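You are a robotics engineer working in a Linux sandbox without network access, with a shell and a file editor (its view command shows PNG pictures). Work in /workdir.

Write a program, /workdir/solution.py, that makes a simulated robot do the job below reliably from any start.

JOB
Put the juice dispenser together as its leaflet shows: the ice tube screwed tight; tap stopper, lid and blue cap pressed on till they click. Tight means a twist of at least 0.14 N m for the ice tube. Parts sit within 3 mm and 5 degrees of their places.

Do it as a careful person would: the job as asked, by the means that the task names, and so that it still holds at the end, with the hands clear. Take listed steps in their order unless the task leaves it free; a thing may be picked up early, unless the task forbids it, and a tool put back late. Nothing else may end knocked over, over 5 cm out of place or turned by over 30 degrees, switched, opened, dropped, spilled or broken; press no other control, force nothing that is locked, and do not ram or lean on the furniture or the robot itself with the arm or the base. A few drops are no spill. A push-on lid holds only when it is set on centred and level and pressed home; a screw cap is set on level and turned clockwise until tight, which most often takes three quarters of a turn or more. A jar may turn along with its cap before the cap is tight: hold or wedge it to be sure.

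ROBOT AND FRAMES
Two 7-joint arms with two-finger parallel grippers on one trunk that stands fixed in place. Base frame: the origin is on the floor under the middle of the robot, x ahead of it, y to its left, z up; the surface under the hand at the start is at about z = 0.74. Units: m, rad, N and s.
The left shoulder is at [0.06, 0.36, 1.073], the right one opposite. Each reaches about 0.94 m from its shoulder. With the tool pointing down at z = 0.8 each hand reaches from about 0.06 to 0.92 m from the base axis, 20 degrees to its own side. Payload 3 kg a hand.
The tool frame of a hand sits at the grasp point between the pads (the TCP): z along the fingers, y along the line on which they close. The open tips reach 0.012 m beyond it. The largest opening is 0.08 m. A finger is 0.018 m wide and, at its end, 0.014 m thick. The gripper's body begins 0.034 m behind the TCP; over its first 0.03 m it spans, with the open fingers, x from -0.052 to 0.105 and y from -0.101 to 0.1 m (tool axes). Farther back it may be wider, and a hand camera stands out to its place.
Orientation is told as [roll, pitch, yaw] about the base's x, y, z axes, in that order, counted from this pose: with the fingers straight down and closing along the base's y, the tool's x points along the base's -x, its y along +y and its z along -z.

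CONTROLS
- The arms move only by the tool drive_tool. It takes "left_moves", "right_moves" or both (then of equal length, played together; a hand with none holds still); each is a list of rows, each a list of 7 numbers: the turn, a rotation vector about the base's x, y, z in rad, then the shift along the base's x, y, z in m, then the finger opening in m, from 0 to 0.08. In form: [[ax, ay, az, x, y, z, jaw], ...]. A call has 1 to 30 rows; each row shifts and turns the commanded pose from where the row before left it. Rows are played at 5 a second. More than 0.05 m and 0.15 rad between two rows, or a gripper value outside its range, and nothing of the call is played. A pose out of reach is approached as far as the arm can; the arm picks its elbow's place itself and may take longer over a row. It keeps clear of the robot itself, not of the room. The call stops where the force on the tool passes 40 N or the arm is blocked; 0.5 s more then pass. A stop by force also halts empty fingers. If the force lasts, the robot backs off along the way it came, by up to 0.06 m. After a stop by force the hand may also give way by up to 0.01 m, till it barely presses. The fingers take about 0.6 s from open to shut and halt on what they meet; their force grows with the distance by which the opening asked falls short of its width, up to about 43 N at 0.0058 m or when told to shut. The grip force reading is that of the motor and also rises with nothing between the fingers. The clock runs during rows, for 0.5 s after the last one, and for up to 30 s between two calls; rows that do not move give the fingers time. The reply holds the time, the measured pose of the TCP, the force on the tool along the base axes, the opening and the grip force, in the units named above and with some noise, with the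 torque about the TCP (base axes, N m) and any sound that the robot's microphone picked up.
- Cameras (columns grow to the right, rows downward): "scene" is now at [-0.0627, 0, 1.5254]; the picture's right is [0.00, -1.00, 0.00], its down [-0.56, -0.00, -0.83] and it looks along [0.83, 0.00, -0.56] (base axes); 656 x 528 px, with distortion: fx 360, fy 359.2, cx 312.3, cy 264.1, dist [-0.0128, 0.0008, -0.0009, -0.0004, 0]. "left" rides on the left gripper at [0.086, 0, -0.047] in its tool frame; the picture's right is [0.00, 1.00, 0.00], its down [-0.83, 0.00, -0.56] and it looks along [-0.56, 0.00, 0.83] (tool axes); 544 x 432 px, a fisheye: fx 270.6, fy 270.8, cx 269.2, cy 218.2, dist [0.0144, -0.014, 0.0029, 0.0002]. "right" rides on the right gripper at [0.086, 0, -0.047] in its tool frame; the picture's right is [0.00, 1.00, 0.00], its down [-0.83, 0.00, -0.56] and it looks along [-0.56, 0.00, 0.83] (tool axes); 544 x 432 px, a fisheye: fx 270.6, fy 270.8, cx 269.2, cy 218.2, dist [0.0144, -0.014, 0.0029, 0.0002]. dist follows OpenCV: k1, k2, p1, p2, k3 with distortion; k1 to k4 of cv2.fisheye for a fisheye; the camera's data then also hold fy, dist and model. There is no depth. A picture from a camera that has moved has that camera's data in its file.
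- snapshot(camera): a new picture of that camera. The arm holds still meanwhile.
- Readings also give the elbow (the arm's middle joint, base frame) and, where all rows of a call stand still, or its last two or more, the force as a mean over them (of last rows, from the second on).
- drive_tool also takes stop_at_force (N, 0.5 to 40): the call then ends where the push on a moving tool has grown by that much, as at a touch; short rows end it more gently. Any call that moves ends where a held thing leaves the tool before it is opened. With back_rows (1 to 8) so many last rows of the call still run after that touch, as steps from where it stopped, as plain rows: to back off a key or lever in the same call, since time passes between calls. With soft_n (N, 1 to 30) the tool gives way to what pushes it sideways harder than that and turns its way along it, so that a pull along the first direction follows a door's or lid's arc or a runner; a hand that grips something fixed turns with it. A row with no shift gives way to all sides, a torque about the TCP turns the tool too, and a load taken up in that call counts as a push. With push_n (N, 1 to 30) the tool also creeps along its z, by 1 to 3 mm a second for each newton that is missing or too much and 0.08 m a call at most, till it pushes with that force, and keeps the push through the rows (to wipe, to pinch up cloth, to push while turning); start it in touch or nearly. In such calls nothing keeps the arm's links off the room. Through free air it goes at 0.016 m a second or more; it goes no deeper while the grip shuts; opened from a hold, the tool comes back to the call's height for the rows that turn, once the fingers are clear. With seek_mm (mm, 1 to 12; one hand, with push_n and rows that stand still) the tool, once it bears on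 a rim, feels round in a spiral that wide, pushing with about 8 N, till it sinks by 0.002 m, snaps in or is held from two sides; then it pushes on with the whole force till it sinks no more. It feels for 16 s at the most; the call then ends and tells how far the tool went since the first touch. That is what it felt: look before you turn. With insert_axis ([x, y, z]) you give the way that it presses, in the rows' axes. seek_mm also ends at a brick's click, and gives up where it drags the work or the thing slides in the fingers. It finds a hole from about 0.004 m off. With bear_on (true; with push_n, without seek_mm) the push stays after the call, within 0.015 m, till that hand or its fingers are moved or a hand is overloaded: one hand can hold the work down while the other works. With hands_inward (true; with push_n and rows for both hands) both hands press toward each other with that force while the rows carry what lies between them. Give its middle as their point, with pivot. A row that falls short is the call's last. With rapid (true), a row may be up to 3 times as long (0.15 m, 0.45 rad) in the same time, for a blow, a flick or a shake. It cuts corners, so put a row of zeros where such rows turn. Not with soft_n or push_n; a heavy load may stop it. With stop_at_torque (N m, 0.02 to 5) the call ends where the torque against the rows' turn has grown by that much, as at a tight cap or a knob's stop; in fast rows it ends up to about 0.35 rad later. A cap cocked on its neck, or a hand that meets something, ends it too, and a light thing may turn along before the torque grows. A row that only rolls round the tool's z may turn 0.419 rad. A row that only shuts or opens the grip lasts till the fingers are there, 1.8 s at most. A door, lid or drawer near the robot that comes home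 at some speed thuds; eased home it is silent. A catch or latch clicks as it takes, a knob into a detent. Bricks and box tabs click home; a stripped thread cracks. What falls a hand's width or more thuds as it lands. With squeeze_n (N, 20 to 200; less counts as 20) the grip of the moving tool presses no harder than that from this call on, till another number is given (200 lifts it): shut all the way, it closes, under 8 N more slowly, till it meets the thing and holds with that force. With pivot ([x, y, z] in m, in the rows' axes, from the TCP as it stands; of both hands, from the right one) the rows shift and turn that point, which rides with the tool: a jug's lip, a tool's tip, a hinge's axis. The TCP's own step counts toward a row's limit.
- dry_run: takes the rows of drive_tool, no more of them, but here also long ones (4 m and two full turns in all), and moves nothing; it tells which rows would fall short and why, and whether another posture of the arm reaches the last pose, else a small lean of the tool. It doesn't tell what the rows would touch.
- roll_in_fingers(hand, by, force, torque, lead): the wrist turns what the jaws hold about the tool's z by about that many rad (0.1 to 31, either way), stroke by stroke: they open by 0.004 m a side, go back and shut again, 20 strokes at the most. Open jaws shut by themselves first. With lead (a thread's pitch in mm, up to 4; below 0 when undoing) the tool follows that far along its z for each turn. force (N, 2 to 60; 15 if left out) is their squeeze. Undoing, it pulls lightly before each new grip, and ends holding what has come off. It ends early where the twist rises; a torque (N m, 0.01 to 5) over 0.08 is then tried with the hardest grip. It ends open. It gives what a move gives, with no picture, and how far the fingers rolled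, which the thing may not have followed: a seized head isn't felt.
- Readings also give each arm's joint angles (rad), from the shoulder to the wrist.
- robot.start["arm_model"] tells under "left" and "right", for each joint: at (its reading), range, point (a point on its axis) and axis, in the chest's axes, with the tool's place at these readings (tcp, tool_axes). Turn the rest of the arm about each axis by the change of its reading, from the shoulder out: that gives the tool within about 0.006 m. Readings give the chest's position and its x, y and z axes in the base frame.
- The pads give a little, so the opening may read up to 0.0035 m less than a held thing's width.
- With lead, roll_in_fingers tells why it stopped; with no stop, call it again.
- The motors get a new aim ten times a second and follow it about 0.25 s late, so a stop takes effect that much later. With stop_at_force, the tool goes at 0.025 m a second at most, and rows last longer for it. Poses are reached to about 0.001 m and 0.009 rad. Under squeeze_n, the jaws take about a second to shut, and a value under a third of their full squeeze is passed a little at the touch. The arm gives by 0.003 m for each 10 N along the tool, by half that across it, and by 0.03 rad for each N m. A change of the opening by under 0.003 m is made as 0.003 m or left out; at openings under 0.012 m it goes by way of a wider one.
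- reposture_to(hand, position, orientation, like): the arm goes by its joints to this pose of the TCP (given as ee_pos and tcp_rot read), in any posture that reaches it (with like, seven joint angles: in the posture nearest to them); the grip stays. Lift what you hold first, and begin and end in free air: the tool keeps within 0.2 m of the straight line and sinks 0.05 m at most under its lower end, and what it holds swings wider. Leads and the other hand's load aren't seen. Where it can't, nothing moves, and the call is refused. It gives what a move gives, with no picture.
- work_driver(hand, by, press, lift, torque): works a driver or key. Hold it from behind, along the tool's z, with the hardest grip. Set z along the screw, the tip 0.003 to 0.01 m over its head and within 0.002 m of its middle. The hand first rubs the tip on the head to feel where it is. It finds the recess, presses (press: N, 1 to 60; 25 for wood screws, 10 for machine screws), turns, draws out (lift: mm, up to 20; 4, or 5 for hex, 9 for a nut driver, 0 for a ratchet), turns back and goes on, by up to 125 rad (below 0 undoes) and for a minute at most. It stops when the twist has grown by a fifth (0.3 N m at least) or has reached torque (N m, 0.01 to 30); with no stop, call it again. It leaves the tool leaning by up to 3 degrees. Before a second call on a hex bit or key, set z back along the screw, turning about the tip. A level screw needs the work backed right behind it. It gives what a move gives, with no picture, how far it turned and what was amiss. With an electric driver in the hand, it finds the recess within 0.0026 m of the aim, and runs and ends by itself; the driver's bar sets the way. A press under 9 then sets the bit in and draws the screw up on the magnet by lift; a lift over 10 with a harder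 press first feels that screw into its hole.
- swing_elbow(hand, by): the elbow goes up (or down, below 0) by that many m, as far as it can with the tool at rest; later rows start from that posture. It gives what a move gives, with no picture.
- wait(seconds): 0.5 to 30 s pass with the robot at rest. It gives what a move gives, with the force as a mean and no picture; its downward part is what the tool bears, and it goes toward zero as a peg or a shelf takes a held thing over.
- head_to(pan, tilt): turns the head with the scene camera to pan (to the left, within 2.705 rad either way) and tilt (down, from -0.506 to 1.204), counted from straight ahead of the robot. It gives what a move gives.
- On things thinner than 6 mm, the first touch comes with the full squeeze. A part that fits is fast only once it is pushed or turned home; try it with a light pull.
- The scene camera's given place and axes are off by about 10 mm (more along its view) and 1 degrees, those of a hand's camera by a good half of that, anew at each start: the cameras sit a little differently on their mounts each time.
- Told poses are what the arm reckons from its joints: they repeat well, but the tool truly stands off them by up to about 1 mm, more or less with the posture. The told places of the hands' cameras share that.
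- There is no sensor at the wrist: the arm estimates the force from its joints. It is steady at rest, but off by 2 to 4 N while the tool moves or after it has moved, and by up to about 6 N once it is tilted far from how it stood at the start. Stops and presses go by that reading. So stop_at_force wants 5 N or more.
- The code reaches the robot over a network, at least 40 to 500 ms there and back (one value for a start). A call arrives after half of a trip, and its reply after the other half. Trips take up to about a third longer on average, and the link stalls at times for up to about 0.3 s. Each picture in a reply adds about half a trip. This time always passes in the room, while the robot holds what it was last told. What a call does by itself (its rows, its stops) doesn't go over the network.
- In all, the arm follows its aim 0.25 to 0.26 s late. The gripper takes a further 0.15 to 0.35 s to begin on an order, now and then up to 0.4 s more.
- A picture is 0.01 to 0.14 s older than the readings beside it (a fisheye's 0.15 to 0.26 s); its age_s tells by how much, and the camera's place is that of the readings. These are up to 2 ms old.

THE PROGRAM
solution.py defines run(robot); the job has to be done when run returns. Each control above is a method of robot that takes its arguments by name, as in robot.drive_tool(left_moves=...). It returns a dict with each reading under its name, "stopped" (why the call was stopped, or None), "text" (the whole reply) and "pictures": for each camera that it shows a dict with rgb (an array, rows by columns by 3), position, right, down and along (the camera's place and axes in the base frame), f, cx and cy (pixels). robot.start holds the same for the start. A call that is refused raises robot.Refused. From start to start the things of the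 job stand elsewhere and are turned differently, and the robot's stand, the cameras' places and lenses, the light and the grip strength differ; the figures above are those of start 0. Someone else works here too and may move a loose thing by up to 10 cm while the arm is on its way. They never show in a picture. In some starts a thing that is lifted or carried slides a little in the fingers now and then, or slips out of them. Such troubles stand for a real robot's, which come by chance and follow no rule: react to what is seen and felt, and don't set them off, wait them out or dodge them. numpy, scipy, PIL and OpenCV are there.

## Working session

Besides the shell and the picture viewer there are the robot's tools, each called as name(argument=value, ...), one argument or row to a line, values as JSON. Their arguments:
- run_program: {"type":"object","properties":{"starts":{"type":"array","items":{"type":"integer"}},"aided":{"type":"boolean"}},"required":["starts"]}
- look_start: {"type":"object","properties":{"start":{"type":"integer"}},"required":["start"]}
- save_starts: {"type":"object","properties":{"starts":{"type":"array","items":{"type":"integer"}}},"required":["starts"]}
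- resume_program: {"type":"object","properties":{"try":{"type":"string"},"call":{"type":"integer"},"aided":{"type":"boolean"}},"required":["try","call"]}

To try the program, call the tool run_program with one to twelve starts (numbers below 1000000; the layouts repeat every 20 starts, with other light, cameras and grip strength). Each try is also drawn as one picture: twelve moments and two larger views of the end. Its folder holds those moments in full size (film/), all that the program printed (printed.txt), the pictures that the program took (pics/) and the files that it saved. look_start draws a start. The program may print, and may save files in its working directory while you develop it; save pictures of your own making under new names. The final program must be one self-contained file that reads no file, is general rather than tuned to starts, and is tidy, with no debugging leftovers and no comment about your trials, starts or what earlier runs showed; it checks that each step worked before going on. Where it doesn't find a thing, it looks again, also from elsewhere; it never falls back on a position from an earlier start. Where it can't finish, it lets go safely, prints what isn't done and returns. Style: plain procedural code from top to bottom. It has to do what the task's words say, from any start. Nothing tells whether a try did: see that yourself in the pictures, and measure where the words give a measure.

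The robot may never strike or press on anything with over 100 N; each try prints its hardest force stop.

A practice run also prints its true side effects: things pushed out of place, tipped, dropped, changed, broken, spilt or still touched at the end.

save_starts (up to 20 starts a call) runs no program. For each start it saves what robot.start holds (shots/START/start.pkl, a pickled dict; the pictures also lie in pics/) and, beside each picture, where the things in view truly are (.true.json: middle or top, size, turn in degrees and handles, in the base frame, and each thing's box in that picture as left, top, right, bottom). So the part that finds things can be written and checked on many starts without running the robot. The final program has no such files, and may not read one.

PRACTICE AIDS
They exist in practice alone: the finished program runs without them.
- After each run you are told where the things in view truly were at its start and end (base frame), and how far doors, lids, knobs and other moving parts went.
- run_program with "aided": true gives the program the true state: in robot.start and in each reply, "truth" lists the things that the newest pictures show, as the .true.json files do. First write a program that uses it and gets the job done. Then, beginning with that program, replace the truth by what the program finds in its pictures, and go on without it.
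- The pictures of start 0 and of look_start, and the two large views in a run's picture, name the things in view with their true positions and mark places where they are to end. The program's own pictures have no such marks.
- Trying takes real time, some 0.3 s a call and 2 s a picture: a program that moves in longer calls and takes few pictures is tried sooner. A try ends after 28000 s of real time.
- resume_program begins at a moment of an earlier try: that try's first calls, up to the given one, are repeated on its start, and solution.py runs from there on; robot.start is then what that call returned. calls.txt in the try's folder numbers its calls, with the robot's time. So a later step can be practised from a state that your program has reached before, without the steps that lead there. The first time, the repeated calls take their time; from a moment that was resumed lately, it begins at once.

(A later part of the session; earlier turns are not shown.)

```bash
cd /workdir; sed -n 1,420p solution.py
```

```text
"""Puts the juice dispenser together in the leaflet's order, guided by the hand cameras."""
import cv2
import numpy as np
from scipy.ndimage import grey_dilation, maximum_filter
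from scipy.optimize import least_squares
from scipy.spatial.transform import Rotation

MM = 0.001
DEG = np.pi / 180
UP = np.array([0.0, 0.0, 1.0])
PIXEL = 1 / 270  # angle of one pixel of a hand camera
FINGERS_DOWN = np.diag([-1.0, 1.0, -1.0])
CAMERA_AT = np.array([0.086, 0.0, -0.047])
CAMERA_ALONG = np.array([-0.562, 0.0, 0.827])
SIDE = {"left": 1, "right": -1}
OTHER = {"left": "right", "right": "left"}
OWN_TRAY = {"left": "tank tray", "right": "parts tray"}

# Shapes in mm, from the lowest point of a thing's axis, with x toward the tap.
#   bodies: solids of revolution, as x of the axis: (z, radius) from the bottom up
#   rims:   further circles (x, z, radius)
#   rods:   edges and thin cylinders (start, end, start radius, end radius)
#   plate:  (bottom z, top z, corners of one half of a flat base)
#   bulk:   further room that it takes (x, top z, radius)
#   mark:   (z, radius, colour) of the circle by which it is recognised
#   rest:   height over the table at which it is laid out
TRAY = dict(plate=(0, 14, [(-145, 0), (-145, 110), (-130, 125), (130, 125), (145, 110), (145, 0)]), rest=0)
COLUMN = dict(bodies={0: [(12.5, 60.5), (55, 57), (100, 62), (115, 62)]}, rims=[(0, 115, 58.3)],
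              mark=(115, 62, "orange"), rest=0)
SHAPES = {
    "tank tray": TRAY,
    "parts tray": TRAY,
    "grid's peg": dict(bodies={0: [(-24, 13), (0, 13)]}),
    "stopper's peg": dict(bodies={0: [(0, 11), (10, 11)]}),
    "column": COLUMN,
    "stand": dict(COLUMN, bodies={**COLUMN["bodies"], 97: [(12.5, 33), (17.5, 33)]},
                  rims=COLUMN["rims"] + [(97, 17.5, 30.6)],
                  rods=[(start, (69, y, 137), 0, 0) for y in (-14.3, 14.3) for start in ((69, y, 92), (61, y, 137))],
                  plate=(4.5, 10.2, [(-66, 0), (-66, 38), (-57.3, 57.8), (-38, 66), (50.7, 66), (119, 45.3),
                                     (130.3, 37), (136, 24), (136, 0)]),
                  bulk=[(56, 137, 17), (90, 12, 50)]),
    "cup": dict(bodies={0: [(0, 27.2), (2.5, 28.5), (20, 28.9)]}, rims=[(0, 20, 25.8)], mark=(20, 29, "black"), rest=4),
    "grid": dict(bodies={0: [(0.3, 21.5), (3.7, 25.3), (6.5, 25.3), (6.5, 29), (11, 29)]},
                 mark=(11, 29, "dotted"), rest=28),
    "tank": dict(bodies={0: [(4, 5), (16.6, 5)], 97: [(13.5, 11.7), (37.8, 11.7)]},
                 rims=[(0, 135, 62), (0, 134.8, 59), (0, 3.8, 55.4), (97, 37.8, 8.6)],
                 rods=[((0, 0, 10), (0, 0, 130), 55.4, 61.7), ((58, 0, 20.7), (85, 0, 20.7), 6.2, 6.2)],
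                 bulk=[(0, 135, 62)], mark=(135, 60.5, None), rest=4),
    "stopper": dict(bodies={0: [(0, 4.7), (1.9, 6.3), (3.7, 6.7), (16.8, 7), (16.8, 13.9), (28.1, 13.7), (30.2, 10.4),
                                (30.8, 7)]}, mark=(28, 14, "red"), rest=4),
    "tube": dict(bodies={0: [(0, 20.5), (14, 20.5), (14, 19.9), (168, 19.8)]}, rims=[(0, 168, 17.1), (0, 0, 7)],
                 mark=(168, 17, None), rest=4),
    "lid": dict(bodies={0: [(0.5, 56.5), (9, 58), (9, 65), (13.8, 65.2), (18, 28), (30, 28)]},
                rims=[(0, 30, 21.3), (0, 0.5, 51.4)], mark=(13.5, 65, "orange"), rest=4),
    "cap": dict(bodies={0: [(0.5, 24.5), (16.2, 24.7), (17.5, 22.5), (18.2, 19.5)]}, rims=[(0, 0.5, 20.6)],
                mark=(15, 25, "blue"), rest=4),
}
FACING = ("stand", "tank", "tank tray", "parts tray")  # things that are not round
# Weights of log red, green and blue that make a colour stand out, and the sum from which on it counts as that colour.
COLOURS = {"orange": ((2, 0, -2), -2), "red": ((2, -3, 1), 0.6), "blue": ((0, -2, 2), 0.1),
           "black": ((-0.5, -0.5, -0.5), -np.inf)}

# The parts in the leaflet's order, in mm and degrees.
#   width, opening: of the grip; tips, tilts: height of the fingertips on the part and their lean, the best first
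#   if_fallen: further leans, for a part that lies on its side
#   on, seat: the thing that takes the part, and (x, z) of its place there
#   lead_in: from how far over its place the part can touch; play: how far over it the part rests before it is home
#   peek: from where (back, sideways, up) the hand sees both the part and its place
PARTS = {
    "cup": dict(hand="right", width=57, opening=72, squeeze=20, tips=[9, 12], tilts=[33],
                on="stand", seat=(97, 12), lead_in=6, play=0, peek=(55, 0, 65)),
    "grid": dict(hand="right", width=57, opening=72, squeeze=20, tips=[3.5], tilts=[33],
                 on="stand", seat=(97, 26), lead_in=7, play=2, peek=(55, 0, 65)),
    "tank": dict(hand="left", width=3.5, opening=32, squeeze=200, tips=[110], tilts=[0],
                 on="stand", seat=(0, 105), lead_in=32, play=0, peek=(0, 60, 70)),
    "stopper": dict(hand="right", width=27, opening=41, squeeze=200, tips=[15], tilts=[25], if_fallen=[50, 62, 75],
                    on="tank", seat=(97, 22), lead_in=16, play=1.5, peek=(35, 0, 40)),
    "tube": dict(hand="left", width=39.5, opening=62, squeeze=200, tips=[144], tilts=[0],
                 on="tank", seat=(0, 5), lead_in=12, play=4, peek=(0, 0, 150)),
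    "lid": dict(hand="right", width=55, opening=72, squeeze=200, tips=[19.5], tilts=[0, 10, 20, 27, 32],
                on="tank", seat=(0, 126), lead_in=47, play=1.5, peek=(0, 125, 70)),
    "cap": dict(hand="right", width=49, opening=64, squeeze=200, tips=[4, 11], tilts=[0, 10, 20, 27, 32],
                if_fallen=[38], on="lid", seat=(0, 36), lead_in=11, play=1.5, peek=(0, 60, 40)),
}
# How a hand takes a part that has fallen over: (radius, height, width, least lean, most lean), with the lean
# of the fingers counted from the part's axis, so that 180 is from its underside.
SPARE_GRIPS = {"cup": (0, 10, 57, 155, 180), "grid": (0, 9, 57, 155, 180), "tank": (59.7, 122, 3.5, 0, 50),
               "stopper": (0, 3, 13.5, 155, 180), "tube": (0, 144, 39.5, 0, 90), "lid": (54.5, -4.5, 5.3, 145, 180),
               "cap": (0, 9, 49, 155, 180)}
# The left tool's place and orientation as it passes a part to the right one, and postures with the elbows kept in.
OFFER_AT, OFFER_TURN = [0.52, 0.0, 1.18], [-90 * DEG, -45 * DEG, 0.0]
PASSING = {"left": [0.33, -0.07, 0.04, 2.27, 1.8, 1.27, -1.45], "right": [0.28, -0.35, 0.0, 2.4, 1.55, 0.9, 0.3]}
TALL = ("tank", "tube")
PRESSED = ("stopper", "lid", "cap")
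TO_WALL = 0.28  # from the middle of the tank's tray
TIGHT = 0.35  # N m asked of the wrist, well over the 0.14 that the ice tube needs

readings = {}    # the newest readings of the robot
jaw = {}         # hand: the opening last asked for
parked = set()   # the hands that are out of the way
mount = {}       # camera: how it sits off its told place (shift and turn in its own axes)
table = {}       # camera: the table's height as that camera measures it
known = {}       # thing: its pose (position, axes) as last seen
home = {}        # part: its pose on its tray
held = {}        # hand: its part's name, pose in the tool's frame and width, and the tries left with this grip
in_vain = []     # the poses at which a tool failed to take or leave a part
placed = []      # the parts that are in their places
heard = []       # the sounds of the present step


# ---------------------------------------------------------------- geometry

def turned(rotation_vector):
    return Rotation.from_rotvec(rotation_vector).as_matrix()


def turn_between(axes, goal):
    return Rotation.from_matrix(goal @ axes.T).as_rotvec()


def toward(angle):
    return np.stack([np.cos(angle), np.sin(angle), 0 * np.asarray(angle, float)], -1)


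def wrapped(angle, middle=0.0):
    return (angle - middle + np.pi) % (2 * np.pi) - np.pi + middle


def unit(vectors):
    return vectors / (np.linalg.norm(vectors, axis=-1, keepdims=True) + 1e-12)


def bearing(vector):
    return np.arctan2(vector[1], vector[0])


def combined(frame, pose):
    return frame[0] + frame[1] @ pose[0], Rotation.from_matrix(frame[1] @ pose[1]).as_matrix()


def relative(frame, pose):
    return (pose[0] - frame[0]) @ frame[1], frame[1].T @ pose[1]


def inverse(pose):
    return -pose[0] @ pose[1], pose[1].T


def lean_of(pose):
    return np.arccos(np.clip(pose[1][2, 2], -1, 1))


def are_close(pose, other, millimetres, degrees):
    return (np.linalg.norm(pose[0] - other[0]) < millimetres * MM
            and np.linalg.norm(turn_between(pose[1], other[1])) < degrees * DEG)


def nudged(pose, step, frame):
    """The pose after a step (shift and turn) that is given in a frame."""
    return combined(frame, combined((step[:3], turned(step[3:])), relative(frame, pose)))


def pointing(heading, tilt=0.0):
    """Tool axes with the camera looking toward heading and the fingers leaning that way by tilt."""
    return turned(heading * UP) @ turned([0, -tilt, 0]) @ FINGERS_DOWN


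def tool(hand):
    axes = Rotation.from_euler("xyz", readings[hand + "_tcp_rot"]).as_matrix() @ FINGERS_DOWN
    return np.array(readings[hand + "_ee_pos"], float), axes


# ---------------------------------------------------------------- pictures

def look(robot, camera):
    """Takes a picture at rest and returns it with all that is needed to measure in it."""
    noted(robot.wait(seconds=0.5))
    picture = robot.snapshot(camera=camera)["pictures"][camera]
    axes = np.column_stack([picture["right"], picture["down"], picture["along"]])
    view = dict(picture, camera=camera, axes=Rotation.from_matrix(axes).as_matrix())
    if camera in SIDE:
        position, axes = tool(camera)
        view.update(position=position + axes @ CAMERA_AT, tool=(position, axes),
                    opening=readings[camera + "_opening"])
    return developed(view)


def developed(view):
    """Adds a smoothed picture with lifted shadows, and the slope that its grain alone causes."""
    image = cv2.GaussianBlur(16 * np.sqrt(np.float32(view["rgb"]) + 4), (0, 0), 0.7)
    slope = np.linalg.norm(np.diff(image[100:-100, 100:-100], axis=1), axis=-1)
    return dict(view, image=image, grain=max(np.percentile(slope, 35), 0.5))


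def eye_of(view):
    offset = mount[view["camera"]]
    return view["position"] + view["axes"] @ offset[:3], view["axes"] @ turned(offset[3:])


def pixels(view, points):
    eye, axes = eye_of(view)
    x, y, z = np.moveaxis((points - eye) @ axes, -1, 0)
    off_axis, k = np.hypot(x, y) + 1e-9, view["dist"]
    if view["model"] == "fisheye":
        angle = np.arctan2(off_axis, z)
        bent = angle * np.polyval([k[3], k[2], k[1], k[0], 1], np.minimum(angle, 1.3) ** 2)
    else:
        slope = off_axis / np.maximum(z, 1e-3)
        bent = slope * np.polyval([k[4], k[1], k[0], 1], np.minimum(slope, 1.5) ** 2)
    return np.stack([view["f"] * x * bent / off_axis + view["cx"],
                     view["fy"] * y * bent / off_axis + view["cy"]], -1)


def colours_at(view, points):
    return cv2.remap(view["image"], np.float32(pixels(view, points)), None, cv2.INTER_LINEAR,
                     borderMode=cv2.BORDER_REPLICATE)


def in_sight(view, points):
    """Which points lie in the picture and not behind the camera's own gripper."""
    height, width = view["rgb"].shape[:2]
    u, v = np.moveaxis(pixels(view, points), -1, 0)
    inside = (u > 3) & (u < width - 4) & (v > 3) & (v < height - 4)
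    if "tool" not in view:
        return inside
    position, axes = view["tool"]
    eye = (eye_of(view)[0] - position) @ axes
    ray = (points - position) @ axes - eye
    share = (eye[0] - 9 * MM) / np.maximum(-ray[..., 0], 1e-6)
    _, y, z = np.moveaxis(eye + share[..., None] * ray, -1, 0)
    fingers = (z < 14 * MM) & (abs(y) > view["opening"] / 2 - MM) | (z < -28 * MM)
    return inside & (np.hypot(u - view["cx"], v - view["cy"]) < 262) & ~(fingers & (share < 1.1))


def cones_of(name):
    """The slices of a thing's solid bodies, as (x, bottom z, bottom radius, top z, top radius)."""
    return [(x, *low, *high) for x, profile in SHAPES[name].get("bodies", {}).items()
            for low, high in zip(profile, profile[1:]) if high[0] > low[0]]


def hidden_by(name, pose, points, eye):
    """Which points are covered by the solid bodies of a thing."""
    start = (points - pose[0]) @ pose[1] / MM
    ray = (eye - points) @ pose[1] / MM
    rise = np.where(abs(ray[:, 2]) < 1e-6, 1e-6, ray[:, 2])
    covered = np.zeros(len(points), bool)
    for x, low, low_radius, high, high_radius in cones_of(name):
        across = start[:, :2] - (x, 0)
        ends = np.sort([(low + 0.2 - start[:, 2]) / rise, (high - 0.2 - start[:, 2]) / rise], axis=0).clip(0, 1)
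        nearest = -(across * ray[:, :2]).sum(1) / ((ray[:, :2] ** 2).sum(1) + 1e-9)
        for share in (nearest.clip(*ends), *ends):
            radius = np.interp(start[:, 2] + share * rise, (low, high), (low_radius, high_radius))
            distance = np.linalg.norm(across + share[:, None] * ray[:, :2], axis=1)
            covered |= (ends[1] > ends[0]) & (distance < radius - 0.4)
    return covered


def circle(x, z, radius):
    return (x, 0, z) + radius * toward(np.linspace(0, 2 * np.pi, 40 + int(radius)))


def curves_of(name, eye):
    """The sharp edges and the contours of a thing as chains of points, for an eye in its own frame (mm)."""
    shape = SHAPES[name]
    curves = [circle(*rim) for rim in shape.get("rims", [])]
    for x, profile in shape.get("bodies", {}).items():
        slopes = unit(np.diff([(profile[0][0], 0), *profile, (profile[-1][0], 0)], axis=0))
        for (z, radius), below, above in zip(profile, slopes, slopes[1:]):
            ring = circle(x, z, radius)
            outward = ((eye - ring) * (ring - (x, 0, z))).sum(1) / radius
            faces = [rise * outward > widening * (eye[2] - z) for rise, widening in (below, above)]
            shows = (faces[0] != faces[1]) | faces[0] & (below @ above < 0.4)
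            curves.append(np.where(shows[:, None], ring, np.nan))
    rods = shape.get("rods", []) + [((x, 0, low), (x, 0, high), low_radius, high_radius)
                                    for x, low, low_radius, high, high_radius in cones_of(name)]
    for start, end, start_radius, end_radius in rods:
        along = np.subtract(end, start)
        level = (eye - start) @ along / (along @ along)
        out = eye - start - level * along
        cosine = (start_radius + level * (end_radius - start_radius)) / (np.linalg.norm(out) + 1e-9)
        for side in (1, -1)[:2 if start_radius else 1] if abs(cosine) < 1 else ():
            normal = cosine * unit(out) + side * np.sqrt(1 - cosine ** 2) * unit(np.cross(along, out))
            curves.append(np.linspace(start + start_radius * normal, end + end_radius * normal,
                                      5 + int(np.linalg.norm(along) / 6)))
    bottom, top, corners = shape.get("plate", (0, 0, []))
    for side in (1, -1):
        for (x0, y0), (x1, y1) in zip(corners, corners[1:]):
            faces_eye = (y0 - y1) * (eye[0] - x0) + (x1 - x0) * (side * eye[1] - y0) > 0
            z = bottom if faces_eye else top
            curves.append(np.linspace((x0, side * y0, z), (x1, side * y1, z), 3 + int(np.hypot(x1 - x0, y1 - y0) / 8)))
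    return curves


def outline(view, name, pose):
    """Points and steps along those edges of a thing that the picture should show."""
    eye = eye_of(view)[0]
    curves = curves_of(name, (eye - pose[0]) @ pose[1] / MM)
    points = np.vstack([(curve[1:] + curve[:-1]) / 2 for curve in curves]) * MM @ pose[1].T + pose[0]
    steps = np.vstack([np.diff(curve, axis=0) for curve in curves]) * MM @ pose[1].T
    seen = in_sight(view, points) & ~np.isnan(points[:, 0])
    for other, other_pose in {**known, name: pose}.items():
        seen[seen] = ~hidden_by(other, other_pose, points[seen], eye)
    return points[seen], steps[seen]


def edges_near(view, name, pose, span):
    """Scans across a thing's outline, span pixels to each side in half pixels, for edges in the picture.

    Gives the points, their worth (length in pixels), how their place in the picture (pixels)
    follows a shift of the point, and the strength and exact place of the edges on each scan.
    """
    points, steps = outline(view, name, pose)
    if len(points) < 8:
        return None
    rays = points - eye_of(view)[0]
    pixel = np.linalg.norm(rays, axis=1, keepdims=True) * PIXEL
    across = np.cross(steps, unit(rays))
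    worth = np.linalg.norm(across / pixel, axis=1).clip(0, 8)
    across = unit(across)
    along = np.cross(unit(rays), across)
    places = np.arange(-2 * span - 2, 2 * span + 3) / 2
    scans = points[:, None] + places[:, None] * (across * pixel)[:, None]
    colour = sum(colours_at(view, scans + shift * (along * pixel)[:, None]) for shift in (-1.3, 0, 1.3)) / 3
    slope = np.linalg.norm(colour[:, 2:] - colour[:, :-2], axis=-1)
    before, middle, after = slope[:, :-2], slope[:, 1:-1], slope[:, 2:]
    peak = (middle > before) & (middle >= after)
    strength = peak * middle ** 2 / (middle ** 2 + (2.5 * view["grain"]) ** 2)
    place = places[2:-2] + peak * 0.25 * (after - before) / np.maximum(2 * middle - before - after, 1e-6)
    return points, worth, across / pixel, strength, place


def leverage(points, follow, frame):
    """How the points move in the picture when their thing shifts and turns in a frame."""
    return np.hstack([follow @ frame[1], np.cross(points - frame[0], follow) @ frame[1]])


def support(views, name, pose, tolerance=1.0):
    """The share of a thing's outline that has an edge in the pictures, and that outline's length."""
    found = length = 0.0
    for view in views:
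        edges = edges_near(view, name, pose, int(2 * tolerance) + 1)
        if edges:
            _, worth, _, strength, place = edges
            found += worth @ (strength * np.exp(-0.5 * (place / tolerance) ** 2)).max(1)
            length += worth.sum()
    return found / (length + 20), length


def roughly_fitted(views, name, pose, slack, frame):
    """Tries many poses within slack (shifts and turns), in ever closer rounds, and keeps the best."""
    trials = np.random.default_rng(0).uniform(-1, 1, (3000, 6))
    for narrowing in (1, 0.4, 0.15):
        steps, score = trials * slack * narrowing, np.zeros(len(trials))
        for view in views:
            distance = np.linalg.norm(frame[0] - eye_of(view)[0])
            span = int(np.clip(narrowing * (1.5 * slack[:3].max() / distance + 0.6 * slack[3:].max()) / PIXEL, 4, 50))
            edges = edges_near(view, name, pose, span)
            if edges:
                points, worth, follow, strength, _ = edges
                width = int(3 + span / 3)
                near = grey_dilation(strength, structure=-np.linspace(-1, 1, 2 * width + 1)[None] ** 2).clip(0)
                column = np.rint(2 * leverage(points, follow, frame) @ steps.T).astype(int) + 2 * span
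                score += worth @ np.take_along_axis(near, column.clip(0, 4 * span), 1)
        pose = nudged(pose, steps[score.argmax()] * score.any(), frame)
    return pose


def refined(views, poses, slacks, frames, camera_slack=np.zeros(6)):
    """Draws the outlines of things onto the nearest edges; with camera_slack the mount is fitted too."""
    names, camera = list(poses), views[0]["camera"]
    slack = np.concatenate([slacks[name] for name in names] + [camera_slack])
    moved = np.zeros(len(slack))
    for tolerance in (2.0, 1.4, 1.0, 0.7, 0.7):
        normal, pull = np.eye(len(slack)), -moved
        for view in views:
            for index, name in enumerate(names):
                edges = edges_near(view, name, poses[name], 4)
                if not edges:
                    continue
                points, worth, follow, strength, place = edges
                weights = strength / (1 + (place / tolerance) ** 2) ** 2
                best = np.arange(len(points)), weights.argmax(1)
                rows = np.zeros((len(points), len(slack)))
                rows[:, 6 * index:6 * index + 6] = leverage(points, follow, frames[name])
                rows[:, -6:] = -leverage(points, follow, eye_of(view))
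                weighted = (rows * slack).T * weights[best] * worth / 4
                normal, pull = normal + weighted @ (rows * slack), pull + weighted @ place[best]
        step = np.linalg.solve(normal, pull)
        moved += step
        steps = (step * slack).reshape(-1, 6)
        poses = {name: nudged(poses[name], steps[index], frames[name]) for index, name in enumerate(names)}
        mount[camera] = mount[camera] + steps[-1]
    return poses


def fitted(views, name, pose, slack, frame=None):
    """The pose that fits the pictures best within slack (mm and degrees, in frame or the thing's own)."""
    slack, frame = np.array(slack, float) * np.repeat([MM, DEG], 3), frame or pose
    pose = roughly_fitted(views, name, pose, slack, frame)
    return refined(views, {name: pose}, {name: slack / 2}, {name: frame})[name]


def plan_view(view, centre, half, step):
    """The picture redrawn on the level plane through centre, the plane's points, and which are seen."""
    ticks = np.arange(-half, half + step / 2, step)
    points = centre + np.stack(np.meshgrid(ticks, ticks, [0.0], indexing="ij"), -1)[:, :, 0]
    return colours_at(view, points), points, in_sight(view, points)


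def likeness(view, name, position, half):
    """Maps, around position, how much the picture looks like the thing's marking circle in shape and colour."""
    height, radius, colour = SHAPES[name]["mark"]
    margin = int(radius) + 12
    image, points, seen = plan_view(view, position + height * MM * UP, (half + margin) * MM, MM)
    x, y = np.mgrid[-margin:margin + 1, -margin:margin + 1]
    distance, angle = np.hypot(x, y), np.arctan2(y, x)
    ring = np.exp(-0.5 * ((distance - radius) / 1.2) ** 2)
    ring /= ring.sum()
    along_x, along_y = np.gradient(image, axis=(0, 1))
    energy = (along_x ** 2 + along_y ** 2).sum(-1)
```

```bash
cd /workdir; sed -n 420,900p solution.py
```

```text
    energy = (along_x ** 2 + along_y ** 2).sum(-1)
    weight = seen / (energy + view["grain"] ** 2)
    roundness = (cv2.filter2D((along_x ** 2 - along_y ** 2).sum(-1) * weight, -1, ring * np.cos(2 * angle))
                 + cv2.filter2D(2 * (along_x * along_y).sum(-1) * weight, -1, ring * np.sin(2 * angle)))
    contrast = np.zeros_like(roundness)
    if colour:
        tone = 2 * np.log(image)
        if colour == "dotted":
            cue = 9 * np.float64(cv2.morphologyEx(tone.mean(-1), cv2.MORPH_BLACKHAT, np.ones((7, 7))).clip(0, 0.7))
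        else:
            cue = np.maximum(tone @ COLOURS[colour][0], COLOURS[colour][1])
        inner, outer = (cv2.filter2D(cue * seen, -1, zone / zone.sum())
                        / (cv2.filter2D(1.0 * seen, -1, zone / zone.sum()) + 1e-3)
                        for zone in (distance < 0.65 * radius, abs(distance - radius - 7) < 4.5))
        contrast = (inner - outer).clip(-1, 1) * (cv2.filter2D(1.0 * seen, -1, ring) > 0.3)
    cut = slice(margin, -margin)
    return roundness[cut, cut], contrast[cut, cut], points[cut, cut] - height * MM * UP


def candidates(views, name, position, half, count):
    """The likeliest places of an upright thing at position's height, as (score, place), the best first."""
    score = 0
    for view in views:
        roundness, contrast, places = likeness(view, name, position, half)
        score = score + cv2.GaussianBlur(maximum_filter(roundness, 3) + 0.5 * contrast, (0, 0), 0.8)
    peaks = np.argwhere(score == maximum_filter(score, 15))
    peaks = sorted(map(tuple, peaks), key=lambda peak: -score[peak])[:count]
    return [(score[peak] / len(views), places[peak]) for peak in peaks]


def lying_poses(views, name, spot, half):
    """Poses of a long part on its side, one for each heading: where a strip of its size is greyer than all around."""
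    length, radius = SHAPES[name]["mark"][:2]
    plans = [plan_view(view, spot + (radius + 7) * MM * UP, (half + 105) * MM, 3 * MM) for view in views]
    grey = sum(np.where(seen, -np.ptp(np.log(image), axis=-1), -0.3).clip(-0.3) for image, _, seen in plans)
    x, y = np.mgrid[-105:106:3, -105:106:3]
    poses = []
    for angle in np.arange(0, 360, 5) * DEG:
        along, across = abs(x * np.cos(angle) + y * np.sin(angle)), abs(y * np.cos(angle) - x * np.sin(angle))
        beyond = np.maximum(along - length / 2, across - radius)
        strip, around = beyond < 0, (beyond > 6) & (beyond < 18)
        score = cv2.filter2D(grey, -1, strip / strip.sum() - around / around.sum())
        middle = plans[0][1].reshape(-1, 3)[score.argmax()]
        poses.append((middle - length / 2 * MM * toward(angle), turned(angle * UP) @ turned([0, np.pi / 2, 0])))
    return poses


def best_facing(views, name, pose):
    """The pose turned about its own axis as fits the pictures best."""
    poses = [(pose[0], pose[1] @ turned(angle * UP)) for angle in np.arange(0, 360, 4) * DEG]
    return max(poses, key=lambda each: support(views, name, each, 2.5)[0]) if name in FACING else pose


def find_trays(view):
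    """The poses of the teal trays in a picture, from left to right."""
    step = 3 * MM
    centre = np.array([0.6, 0.1, table[view["camera"]] + 10 * MM])
    image, points, seen = plan_view(view, centre, 0.7, step)
    red, green, blue = np.moveaxis(2 * np.log(image), -1, 0)
    teal = seen & (green - red > 0.2) & (blue - red > 0.12) & (blue - green < 0.3)
    teal = cv2.morphologyEx(np.uint8(teal), cv2.MORPH_OPEN, np.ones((3, 3)))
    teal = cv2.morphologyEx(teal, cv2.MORPH_CLOSE, np.ones((9, 9)))
    trays = []
    for contour in cv2.findContours(teal, cv2.RETR_EXTERNAL, cv2.CHAIN_APPROX_SIMPLE)[0]:
        corners = cv2.boxPoints(cv2.minAreaRect(contour))[:, ::-1] * step
        short, long = sorted(np.diff(corners[:3], axis=0), key=np.linalg.norm)
        if abs(np.linalg.norm(short) - 0.25) < 0.04 and abs(np.linalg.norm(long) - 0.29) < 0.05:
            position = points[0, 0] + [*corners.mean(0), -10 * MM]
            trays.append((position, turned(bearing(long * np.sign(long[0])) * UP)))
    return sorted(trays, key=lambda pose: -pose[0][1])


# ---------------------------------------------------------------- moving

def shoulder(hand):
    return np.array([0.06, 0.36 * SIDE[hand], 1.073])


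def overreach(hand, position, axes):
    """By how much the wrist would lie beyond its comfortable reach (negative within it)."""
    wrist = position - 0.207 * axes[:, 2] - shoulder(hand)
    return np.hypot(np.linalg.norm(wrist[:2]) - 0.088, wrist[2]) - 0.70


def within_reach(hand, position, axes):
    inward = unit((shoulder(hand) - position) * [1, 1, 0])
    while overreach(hand, position, axes) > 0 and (shoulder(hand) - position) @ inward > 0.3:
        position = position + 5 * MM * inward
    return position


def easy_heading(hand, position):
    """The heading at which the wrist is in the middle of its range."""
    return bearing(position - shoulder(hand)) - SIDE[hand] * 45 * DEG


def heading_of(hand, position, axes):
    """How far the tool is turned about the vertical, apart from its lean."""
    turn = axes @ FINGERS_DOWN
    return wrapped(np.arctan2(turn[1, 0] - turn[0, 1], turn[0, 0] + turn[1, 1]), easy_heading(hand, position))


def arm_balls(hand, position, axes, opening):
    """Centres and radii (mm) of balls that together fill a hand and, about, its forearm with the broad wrist."""
    half = opening / MM / 2
    balls = [(0, side * (half + out), z, radius) for side in (1, -1)
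             for out, z, radius in ((6, 4, 9), (9, -12, 11), (20, -28, 12))]
    balls += [(x, y, -62, 28) for x in (-24, 20) for y in (-72, -36, 0, 36, 72)]
    balls += [(0, y, -92, 32) for y in (-84, -45, 45, 84)]
    balls += [(83, -15, -51, 10), (83, 15, -51, 10), (80, 0, -70, 25), (0, 0, -120, 58), (0, 0, -200, 78)]
    wrist = position - 0.207 * axes[:, 2]
    wrist = wrist + 0.088 * unit((shoulder(hand) - wrist) * [1, 1, 0])
    along = unit(shoulder(hand) + 0.28 * UP - wrist)
    forearm = [wrist + back * along + side * unit(np.cross(along, UP))
               for back, side in ((0, -0.06), (0, 0.06), (0.08, -0.05), (0.08, 0.05), (0.18, 0))]
    return (np.vstack([position + np.array(balls)[:, :3] * MM @ axes.T, forearm]),
            np.append(np.array(balls)[:, 3], [55] * len(forearm)))


def room_of(name):
    """Cylinders (x, bottom z, top z, radius) that hold a thing."""
    return ([(x, bottom, top, max(low, high)) for x, bottom, low, top, high in cones_of(name)]
            + [(x, 0, top, radius) for x, top, radius in SHAPES[name].get("bulk", [])])


def rims_of(name, pose=(np.zeros(3), np.eye(3))):
    """Points all round the outside of a thing."""
    rims = [(x, 0, z) + radius * toward(np.arange(12) * np.pi / 6) for x, bottom, top, radius in room_of(name)
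            for z in np.linspace(bottom, top, 2 + int((top - bottom) / 40))]
    return pose[0] + np.vstack(rims) * MM @ pose[1].T


def gap_to_things(centres, radii, apart_from):
    """The least gap between some balls and the known things.

    The room behind the trays, where the leaflet leans, and the wall's side of the table count as taken.
    """
    gaps = [100.0]
    for name, pose in known.items():
        if name not in apart_from:
            x, y, z = ((centres - pose[0]) @ pose[1] / MM).T
            if SHAPES[name] is TRAY:
                to_rim = abs(np.maximum(abs(x) - 142, abs(y) - 122)) - 3
                gaps += list(np.hypot(to_rim.clip(0), (z - 14).clip(0)) - radii)
                gaps += list(0.85 * (175 - x + 0.6 * z) - radii)
            if name == "tank tray":
                gaps += list((pose[0][1] + TO_WALL - centres[:, 1]) / MM - radii)
            for middle, bottom, top, radius in room_of(name):
                beyond = np.maximum(z - top, bottom - z).clip(0)
                gaps += list(np.hypot((np.hypot(x - middle, y) - radius).clip(0), beyond) - radii)
    return min(gaps) * MM


def clearance(hand, position, axes, opening, apart_from=()):
    """The least gap between the known things and the hand with what it holds; none where it has failed before."""
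    if any(are_close((position, axes), pose, 8, 25) for pose in in_vain):
        return -5 * MM
    centres, radii = arm_balls(hand, position, axes, opening)
    if hand in held and held[hand]["name"] not in apart_from:
        name = held[hand]["name"]
        rims = rims_of(name, combined((position, axes), held[hand]["pose"]))
        centres, radii, apart_from = np.vstack([centres, rims]), np.append(radii, [1] * len(rims)), (*apart_from, name)
    return gap_to_things(centres, radii, apart_from)


def floor_under(hand, points):
    """The height of the table, or of a tray's floor, under some points."""
    on_trays = [(abs((points - known[tray][0]) @ known[tray][1])[..., :2] < (0.145, 0.125)).all(-1)
                for tray in OWN_TRAY.values()]
    return table[hand] + 4 * MM * np.any(on_trays, axis=0)


def over_floor(hand, position, axes, opening):
    """How high the lowest corner of the fingertips or of the gripper's body is over the floor under it."""
    half = opening / MM / 2
    corners = [(x, side * y, z) for side in (1, -1) for x, y, z in (
        (-9, half + 12, 12), (9, half + 12, 12), (-52, 100, -34), (52, 100, -34), (105, 25, -34), (105, 25, -90))]
    corners = position + np.array(corners) * MM @ axes.T
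    return (corners[:, 2] - floor_under(hand, corners)).min()


def awkwardness(hand, name, pose, opening):
    """How ill a pose of the tool at a part suits the arm and the room around; over 10 it is hardly possible."""
    reach, floor = overreach(hand, *pose) / MM, over_floor(hand, *pose, opening) / MM
    room = clearance(hand, *pose, opening, (name, name + "'s peg")) / MM
    swing = heading_of(hand, *pose) - easy_heading(hand, pose[0])
    return (3 * max(reach, 0) + max(-370 - reach, 0) / 30 + max(8 - room, 0) / 2 + 3 * max(2 - room, 0)
            + 5 * max(-floor, 0) + swing ** 2 / 2 + 3 * np.arccos(-pose[1][2, 2].clip(-1, 1)) ** 2)


def noted(reply):
    """Takes in a reply, and gives the reason of a stop, if any."""
    readings.update(reply)
    heard.extend(line for line in reply["text"].split("\n") if line.startswith("heard"))
    for hand, grip in held.items():
        known[grip["name"]] = combined(tool(hand), grip["pose"])
    return reply["stopped"]


def drive(robot, hand, steps, **options):
    """Plays steps (turn and shift) with the opening kept; gives the reason of a stop, if any."""
    parked.discard(hand)
    for first in range(0, len(steps), 30):
        rows = [[*map(float, step), float(jaw[hand])] for step in steps[first:first + 30]]
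        stopped = noted(robot.drive_tool(**{hand + "_moves": rows}, **options))
        if stopped:
            return stopped
    return None


def set_jaw(robot, hand, opening, **options):
    jaw[hand] = opening
    drive(robot, hand, [np.zeros(6)], **options)


def path_between(hand, start, end, pace):
    """Poses along a straight line, closer where it sinks, turning the way round that the wrist can."""
    shift, swing = end[0] - start[0], heading_of(hand, *end) - heading_of(hand, *start)
    lean = turn_between(start[1], turned(-swing * UP) @ end[1])
    count = int(max(np.linalg.norm(shift) / pace, -shift[2] / 0.016, (abs(swing) + np.linalg.norm(lean)) / 0.13)) + 1
    return [(start[0] + share * shift, turned(share * swing * UP) @ turned(share * lean) @ start[1])
            for share in np.linspace(0, 1, count + 1)]


def steps_along(path):
    return [[*turn_between(a[1], b[1]), *(b[0] - a[0])] for a, b in zip(path, path[1:])]


def can_follow(robot, hand, poses):
    """Whether the arm, as it stands, reaches all these poses one after the other."""
    rows = []
    for start, end in zip([tool(hand), *poses], poses):
        path = path_between(hand, start, end, 0.03)
        rows += steps_along([path[0], path[len(path) // 2], path[-1]])
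    try:
        text = robot.dry_run(**{hand + "_moves": [[*map(float, row), 0.05] for row in rows]})["text"]
    except robot.Refused as refusal:
        text = str(refusal)
    return "every row is in reach" in text


def is_at(hand, position, axes, tolerance):
    """Whether the tool is within tolerance (mm and degrees alike) of a pose."""
    return are_close(tool(hand), (position, axes), tolerance, tolerance)


def move(robot, hand, position, axes):
    """Goes in a straight line, gently where that leads close to a thing, and makes up once for what is left."""
    for tolerance in (2, 5):
        path = path_between(hand, tool(hand), (position, axes), 0.03 if hand in held else 0.045)
        gaps = [clearance(hand, *pose, jaw[hand]) for pose in path]
        care = dict(stop_at_force=15) if min(gaps) < min(4 * MM, gaps[0] - MM) else {}
        stopped = drive(robot, hand, steps_along(path), **care)
        if stopped:
            raise RuntimeError(f"the {hand} hand was stopped: {stopped}")
        if is_at(hand, position, axes, tolerance):
            return
    raise RuntimeError(f"the {hand} hand fell short of its aim")


def feel(robot, hand, position, axes, pace, force):
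    """Goes slowly in a straight line and tells whether it was stopped by a touch."""
    touched = drive(robot, hand, steps_along(path_between(hand, tool(hand), (position, axes), pace)),
                    stop_at_force=force)
    if not touched and not is_at(hand, position, axes, 5):
        raise RuntimeError(f"the {hand} hand fell short of its aim")
    return bool(touched)


def raised(hand, pose, height):
    """The pose taken up to at least a height, and inward as far as the arm needs for that."""
    position, axes = pose
    if position[2] > height - 3 * MM:
        return pose
    return within_reach(hand, np.array([*position[:2], height]), axes), axes


def rise(robot, hand, by):
    move(robot, hand, *raised(hand, tool(hand), tool(hand)[0][2] + by))


def route(hand, start, goal, lowest=0.0):
    """The corners of a way that rises till it is clear, goes across and comes down."""
    for height in np.arange(max(lowest, min(start[0][2], goal[0][2], 1.2)), 1.25, 0.015):
        corners = [raised(hand, pose, height) for pose in (start, goal)]
        if all(clearance(hand, *pose, jaw[hand]) > 12 * MM for pose in path_between(hand, *corners, 0.02)):
            break
    return [*corners, goal]


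def travel(robot, hand, position, axes, lowest=0.0):
    for corner in route(hand, tool(hand), (position, axes), lowest):
        if not is_at(hand, *corner, 2):
            move(robot, hand, *corner)


def is_twisted(hand):
    """Whether the arm has wound itself up about its shoulder or its forearm."""
    return any(np.abs(readings[hand + "_joint angles"])[[0, 2, 4]] > (1.9, 1.9, 1.4))


def succeeds(robot, step, *arguments):
    """Does a step, and tells whether it worked."""
    try:
        step(robot, *arguments)
    except (RuntimeError, robot.Refused) as trouble:
        print("Trouble:", trouble)
        return False
    return True


def swing_arm(robot, hand, position, orientation, posture):
    """Takes the tool to a pose by the arm's joints, which end as near to a posture as they can."""
    parked.discard(hand)
    stopped = noted(robot.reposture_to(hand=hand, position=[*map(float, position)],
                                       orientation=[*map(float, orientation)], like=posture))
    if stopped:
        raise RuntimeError(f"the {hand} hand was stopped: {stopped}")


def park(robot, hand):
    """Takes a hand up and out of the way, and unwinds its arm to the posture that it had at the start."""
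    if hand in parked:
        return
    tray = known.get(OWN_TRAY[hand])
    outward = max(tray[0][1] * SIDE[hand] + 0.08, 0.38) if tray else 0.42
    position = np.array([0.4, outward * SIDE[hand], 1.1])
    unwound = position, np.zeros(3), robot.start[hand + "_joint angles"]
    is_high = tool(hand)[0][2] > 1.15 and is_twisted(hand)
    if is_high or not succeeds(robot, travel, hand, position, pointing(0), 0 if tray else 1.06):
        succeeds(robot, move, hand, *raised(hand, tool(hand), 1.12))
        swing_arm(robot, hand, *unwound)
    else:
        succeeds(robot, swing_arm, hand, *unwound)
    parked.add(hand)


def view_from(robot, hand, target, heading, tilt, distance, lowest):
    """Takes a picture of a target from about that distance, with the hand turned (degrees) as given."""
    axes = pointing(heading * DEG, tilt * DEG)
    position = target - axes @ (CAMERA_AT + distance * CAMERA_ALONG)
    leftmost = known["tank tray"][0][1] + TO_WALL - 0.15
    position = within_reach(hand, np.array([position[0], min(position[1], leftmost), max(position[2], lowest)]), axes)
    while clearance(hand, position, axes, jaw[hand]) < 20 * MM and position[2] < 1.24:
        position = within_reach(hand, position + 10 * MM * UP, axes)
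    park(robot, OTHER[hand])
    travel(robot, hand, position, axes, lowest)
    return look(robot, hand)


# ---------------------------------------------------------------- finding things

def rest_height(camera, name):
    return table[camera] + SHAPES[name]["rest"] * MM


def seat_of(name):
    """The pose that a part has in its place."""
    x, z = PARTS[name]["seat"]
    return combined(known[PARTS[name]["on"]], (np.array([x, 0, z]) * MM, np.eye(3)))


def is_there(views, name, pose, least=0.5):
    """Whether the pictures show the thing in that pose, by the least share of its outline and by its colour."""
    share, axis, contrast = support(views, name, pose)[0], pose[1][:, 2], 1
    if name in PARTS and name not in TALL:
        under_mark = pose[0] + SHAPES[name]["mark"][0] * MM * (axis * (0.9 + 0.1 * axis[2]) - UP)
        contrast = max(likeness(view, name, under_mark, 1)[1].max() for view in views)
    if name == "cup":  # the empty ring on the stand has much the same outline, but is not dark inside
        return share > 0.5 and share + contrast / 4 > 0.74
    if name == "grid" and axis[2] < 0:  # its underside shows no holes, and so looks like the cup
        return share > least and contrast < 0.2 and np.linalg.norm((pose[0] - known["cup"][0])[:2]) > 30 * MM
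    return share > least and contrast > 0.2


def found(views, name, around, half):
    """Searches pictures for an upright thing within half (mm) of a place; gives the best score and pose."""
    results = []
    for score, position in candidates(views, name, around, half, 3):
        if not results or score > 0.7 * results[0][0]:
            pose = best_facing(views, name, (position, np.eye(3)))
            pose = fitted(views, name, pose, (5, 5, 1, 0, 0, 6 * (name in FACING)))
            results.append((score, support(views, name, pose)[0], pose))
    score, share, pose = max(results, key=lambda result: result[0] * result[1])
    return score * share, pose


def rough_place(view, name, around):
    """Where a round thing seems to be to a camera that is not yet calibrated."""
    spots = [spot for lift in (-12, 0, 12) for spot in candidates([view], name, around + lift * MM * UP, 130, 1)]
    position = max(spots, key=lambda spot: spot[0])[1]
    ray = unit(position + SHAPES[name]["mark"][0] * MM * UP - eye_of(view)[0])
    frame = position, Rotation.align_vectors([ray], [UP])[0].as_matrix()
    return fitted([view], name, (position, np.eye(3)), (5, 5, 30, 0, 0, 0), frame)[0]


def calibrate(views, anchor, around, names):
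    """Works out how a hand's camera sits on its mount, from pictures of the same things taken from all sides."""
    hand = views[0]["camera"]
    mount[hand] = np.zeros(6)
    around = np.array([*around[:2], rest_height(hand, anchor)])
    places = [rough_place(view, anchor, around) for view in views]

    def misfit(guess):
        errors = [(place + view["axes"] @ guess[3:] - guess[:3]) / (2 * MM) for view, place in zip(views, places)]
        return np.concatenate([*errors, guess[3:] / (20 * MM), [(guess[2] - around[2]) / MM]])

    rough = least_squares(misfit, [*np.median(places, 0), 0, 0, 0], loss="soft_l1", x_scale=MM)
    mount[hand][:3] = rough.x[3:]
    poses = {}
    for name in names:
        score, pose = found(views, name, np.array([*rough.x[:2], rest_height(hand, name)]), 10 if poses == {} else 260)
        if score > 0.3:
            known[name] = poses[name] = pose
    slacks = {name: np.array([5 * MM, 5 * MM, 0.2 * MM, 0, 0, 5 * DEG * (name in FACING)]) for name in poses}
    for _ in range(2):
        poses = refined(views, poses, slacks, poses, np.repeat([10 * MM, DEG], 3))
        known.update(poses)
    if names[0] not in poses or any(support([view], names[0], poses[names[0]])[0] < 0.65 for view in views):
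        return False
    table[hand] += np.mean([pose[0][2] - rest_height(hand, name) for name, pose in poses.items()])
    return True


def middle_of_trays():
    return (known["tank tray"][0] + known["parts tray"][0]) / 2


def survey_trays(robot):
    """Finds both trays with the head's camera, with the arms out of its sight."""
    for hand in SIDE:
        park(robot, hand)
    for pan, tilt in ((0, 0.6), (0.3, 0.75), (-0.3, 0.75), (0.5, 0.6), (0, 0.9)):
        noted(robot.head_to(pan=pan, tilt=tilt))
        trays = find_trays(look(robot, "scene"))
        if len(trays) == 2:
            known["tank tray"], known["parts tray"] = trays
            return
    raise RuntimeError("the two trays are nowhere to be seen")


def survey_left(robot, swing):
    """Calibrates the left camera on the stand, and finds the tank and the tube."""
    middle, tray = middle_of_trays(), known["tank tray"][0]
    views = [view_from(robot, "left", middle + 0.09 * UP, heading + swing, tilt, distance, 0.96)
             for heading, tilt, distance in ((0, 20, 0.22), (45, 0, 0.25), (-45, -20, 0.25), (-100, 0, 0.22))]
    if not calibrate(views, "column", middle, ["stand"]):
        raise RuntimeError("the left camera's pictures of the stand do not agree")
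    views = [view_from(robot, "left", tray + 0.11 * UP, heading + swing, tilt, 0.25, 0.98)
             for heading, tilt in ((-30, 0), (20, -15))]
    known["tank tray"] = fitted(views, "tank tray", known["tank tray"], (35, 35, 0, 0, 0, 5))
    for name in ("tank", "tube"):
        known[name] = found(views, name, np.array([*tray[:2], rest_height("left", name)]), 220)[1]
    for name in ("tank", "tube"):
        if not is_there(views, name, known[name]):
            search(robot, name)


def survey_right(robot, swing):
    """Calibrates the right camera on the small parts, and finds these."""
    tray, names = known["parts tray"][0], ["lid", "cup", "grid", "stopper", "cap"]
    views = [view_from(robot, "right", tray + 0.02 * UP, heading + swing, *rest) for heading, *rest
             in ((-45, 0, 0.25, 0.9), (0, 25, 0.22, 0.85), (45, -20, 0.25, 0.9), (100, 0, 0.2, 0.9))]
    if not calibrate(views, "lid", tray, names):
        raise RuntimeError("the right camera's pictures of the lid do not agree")
    known["parts tray"] = fitted(views, "parts tray", known["parts tray"], (35, 35, 0, 0, 0, 5))
    for name in names:
        if name not in known or not is_there(views, name, known[name]):
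            search(robot, name)
    known["grid's peg"], known["stopper's peg"] = known["grid"], known["stopper"]


def note_place(name, pose):
    """Keeps a thing's new place at the height that it had; all that is built together with it has moved along."""
    built, old = ["stand", *placed], known[name]
    pose = np.array([*pose[0][:2], old[0][2]]), pose[1]
    for other in built if name in built else [name]:
        known[other] = combined(pose, relative(old, known[other]))


def refitted(view, name, near, far, frame):
```

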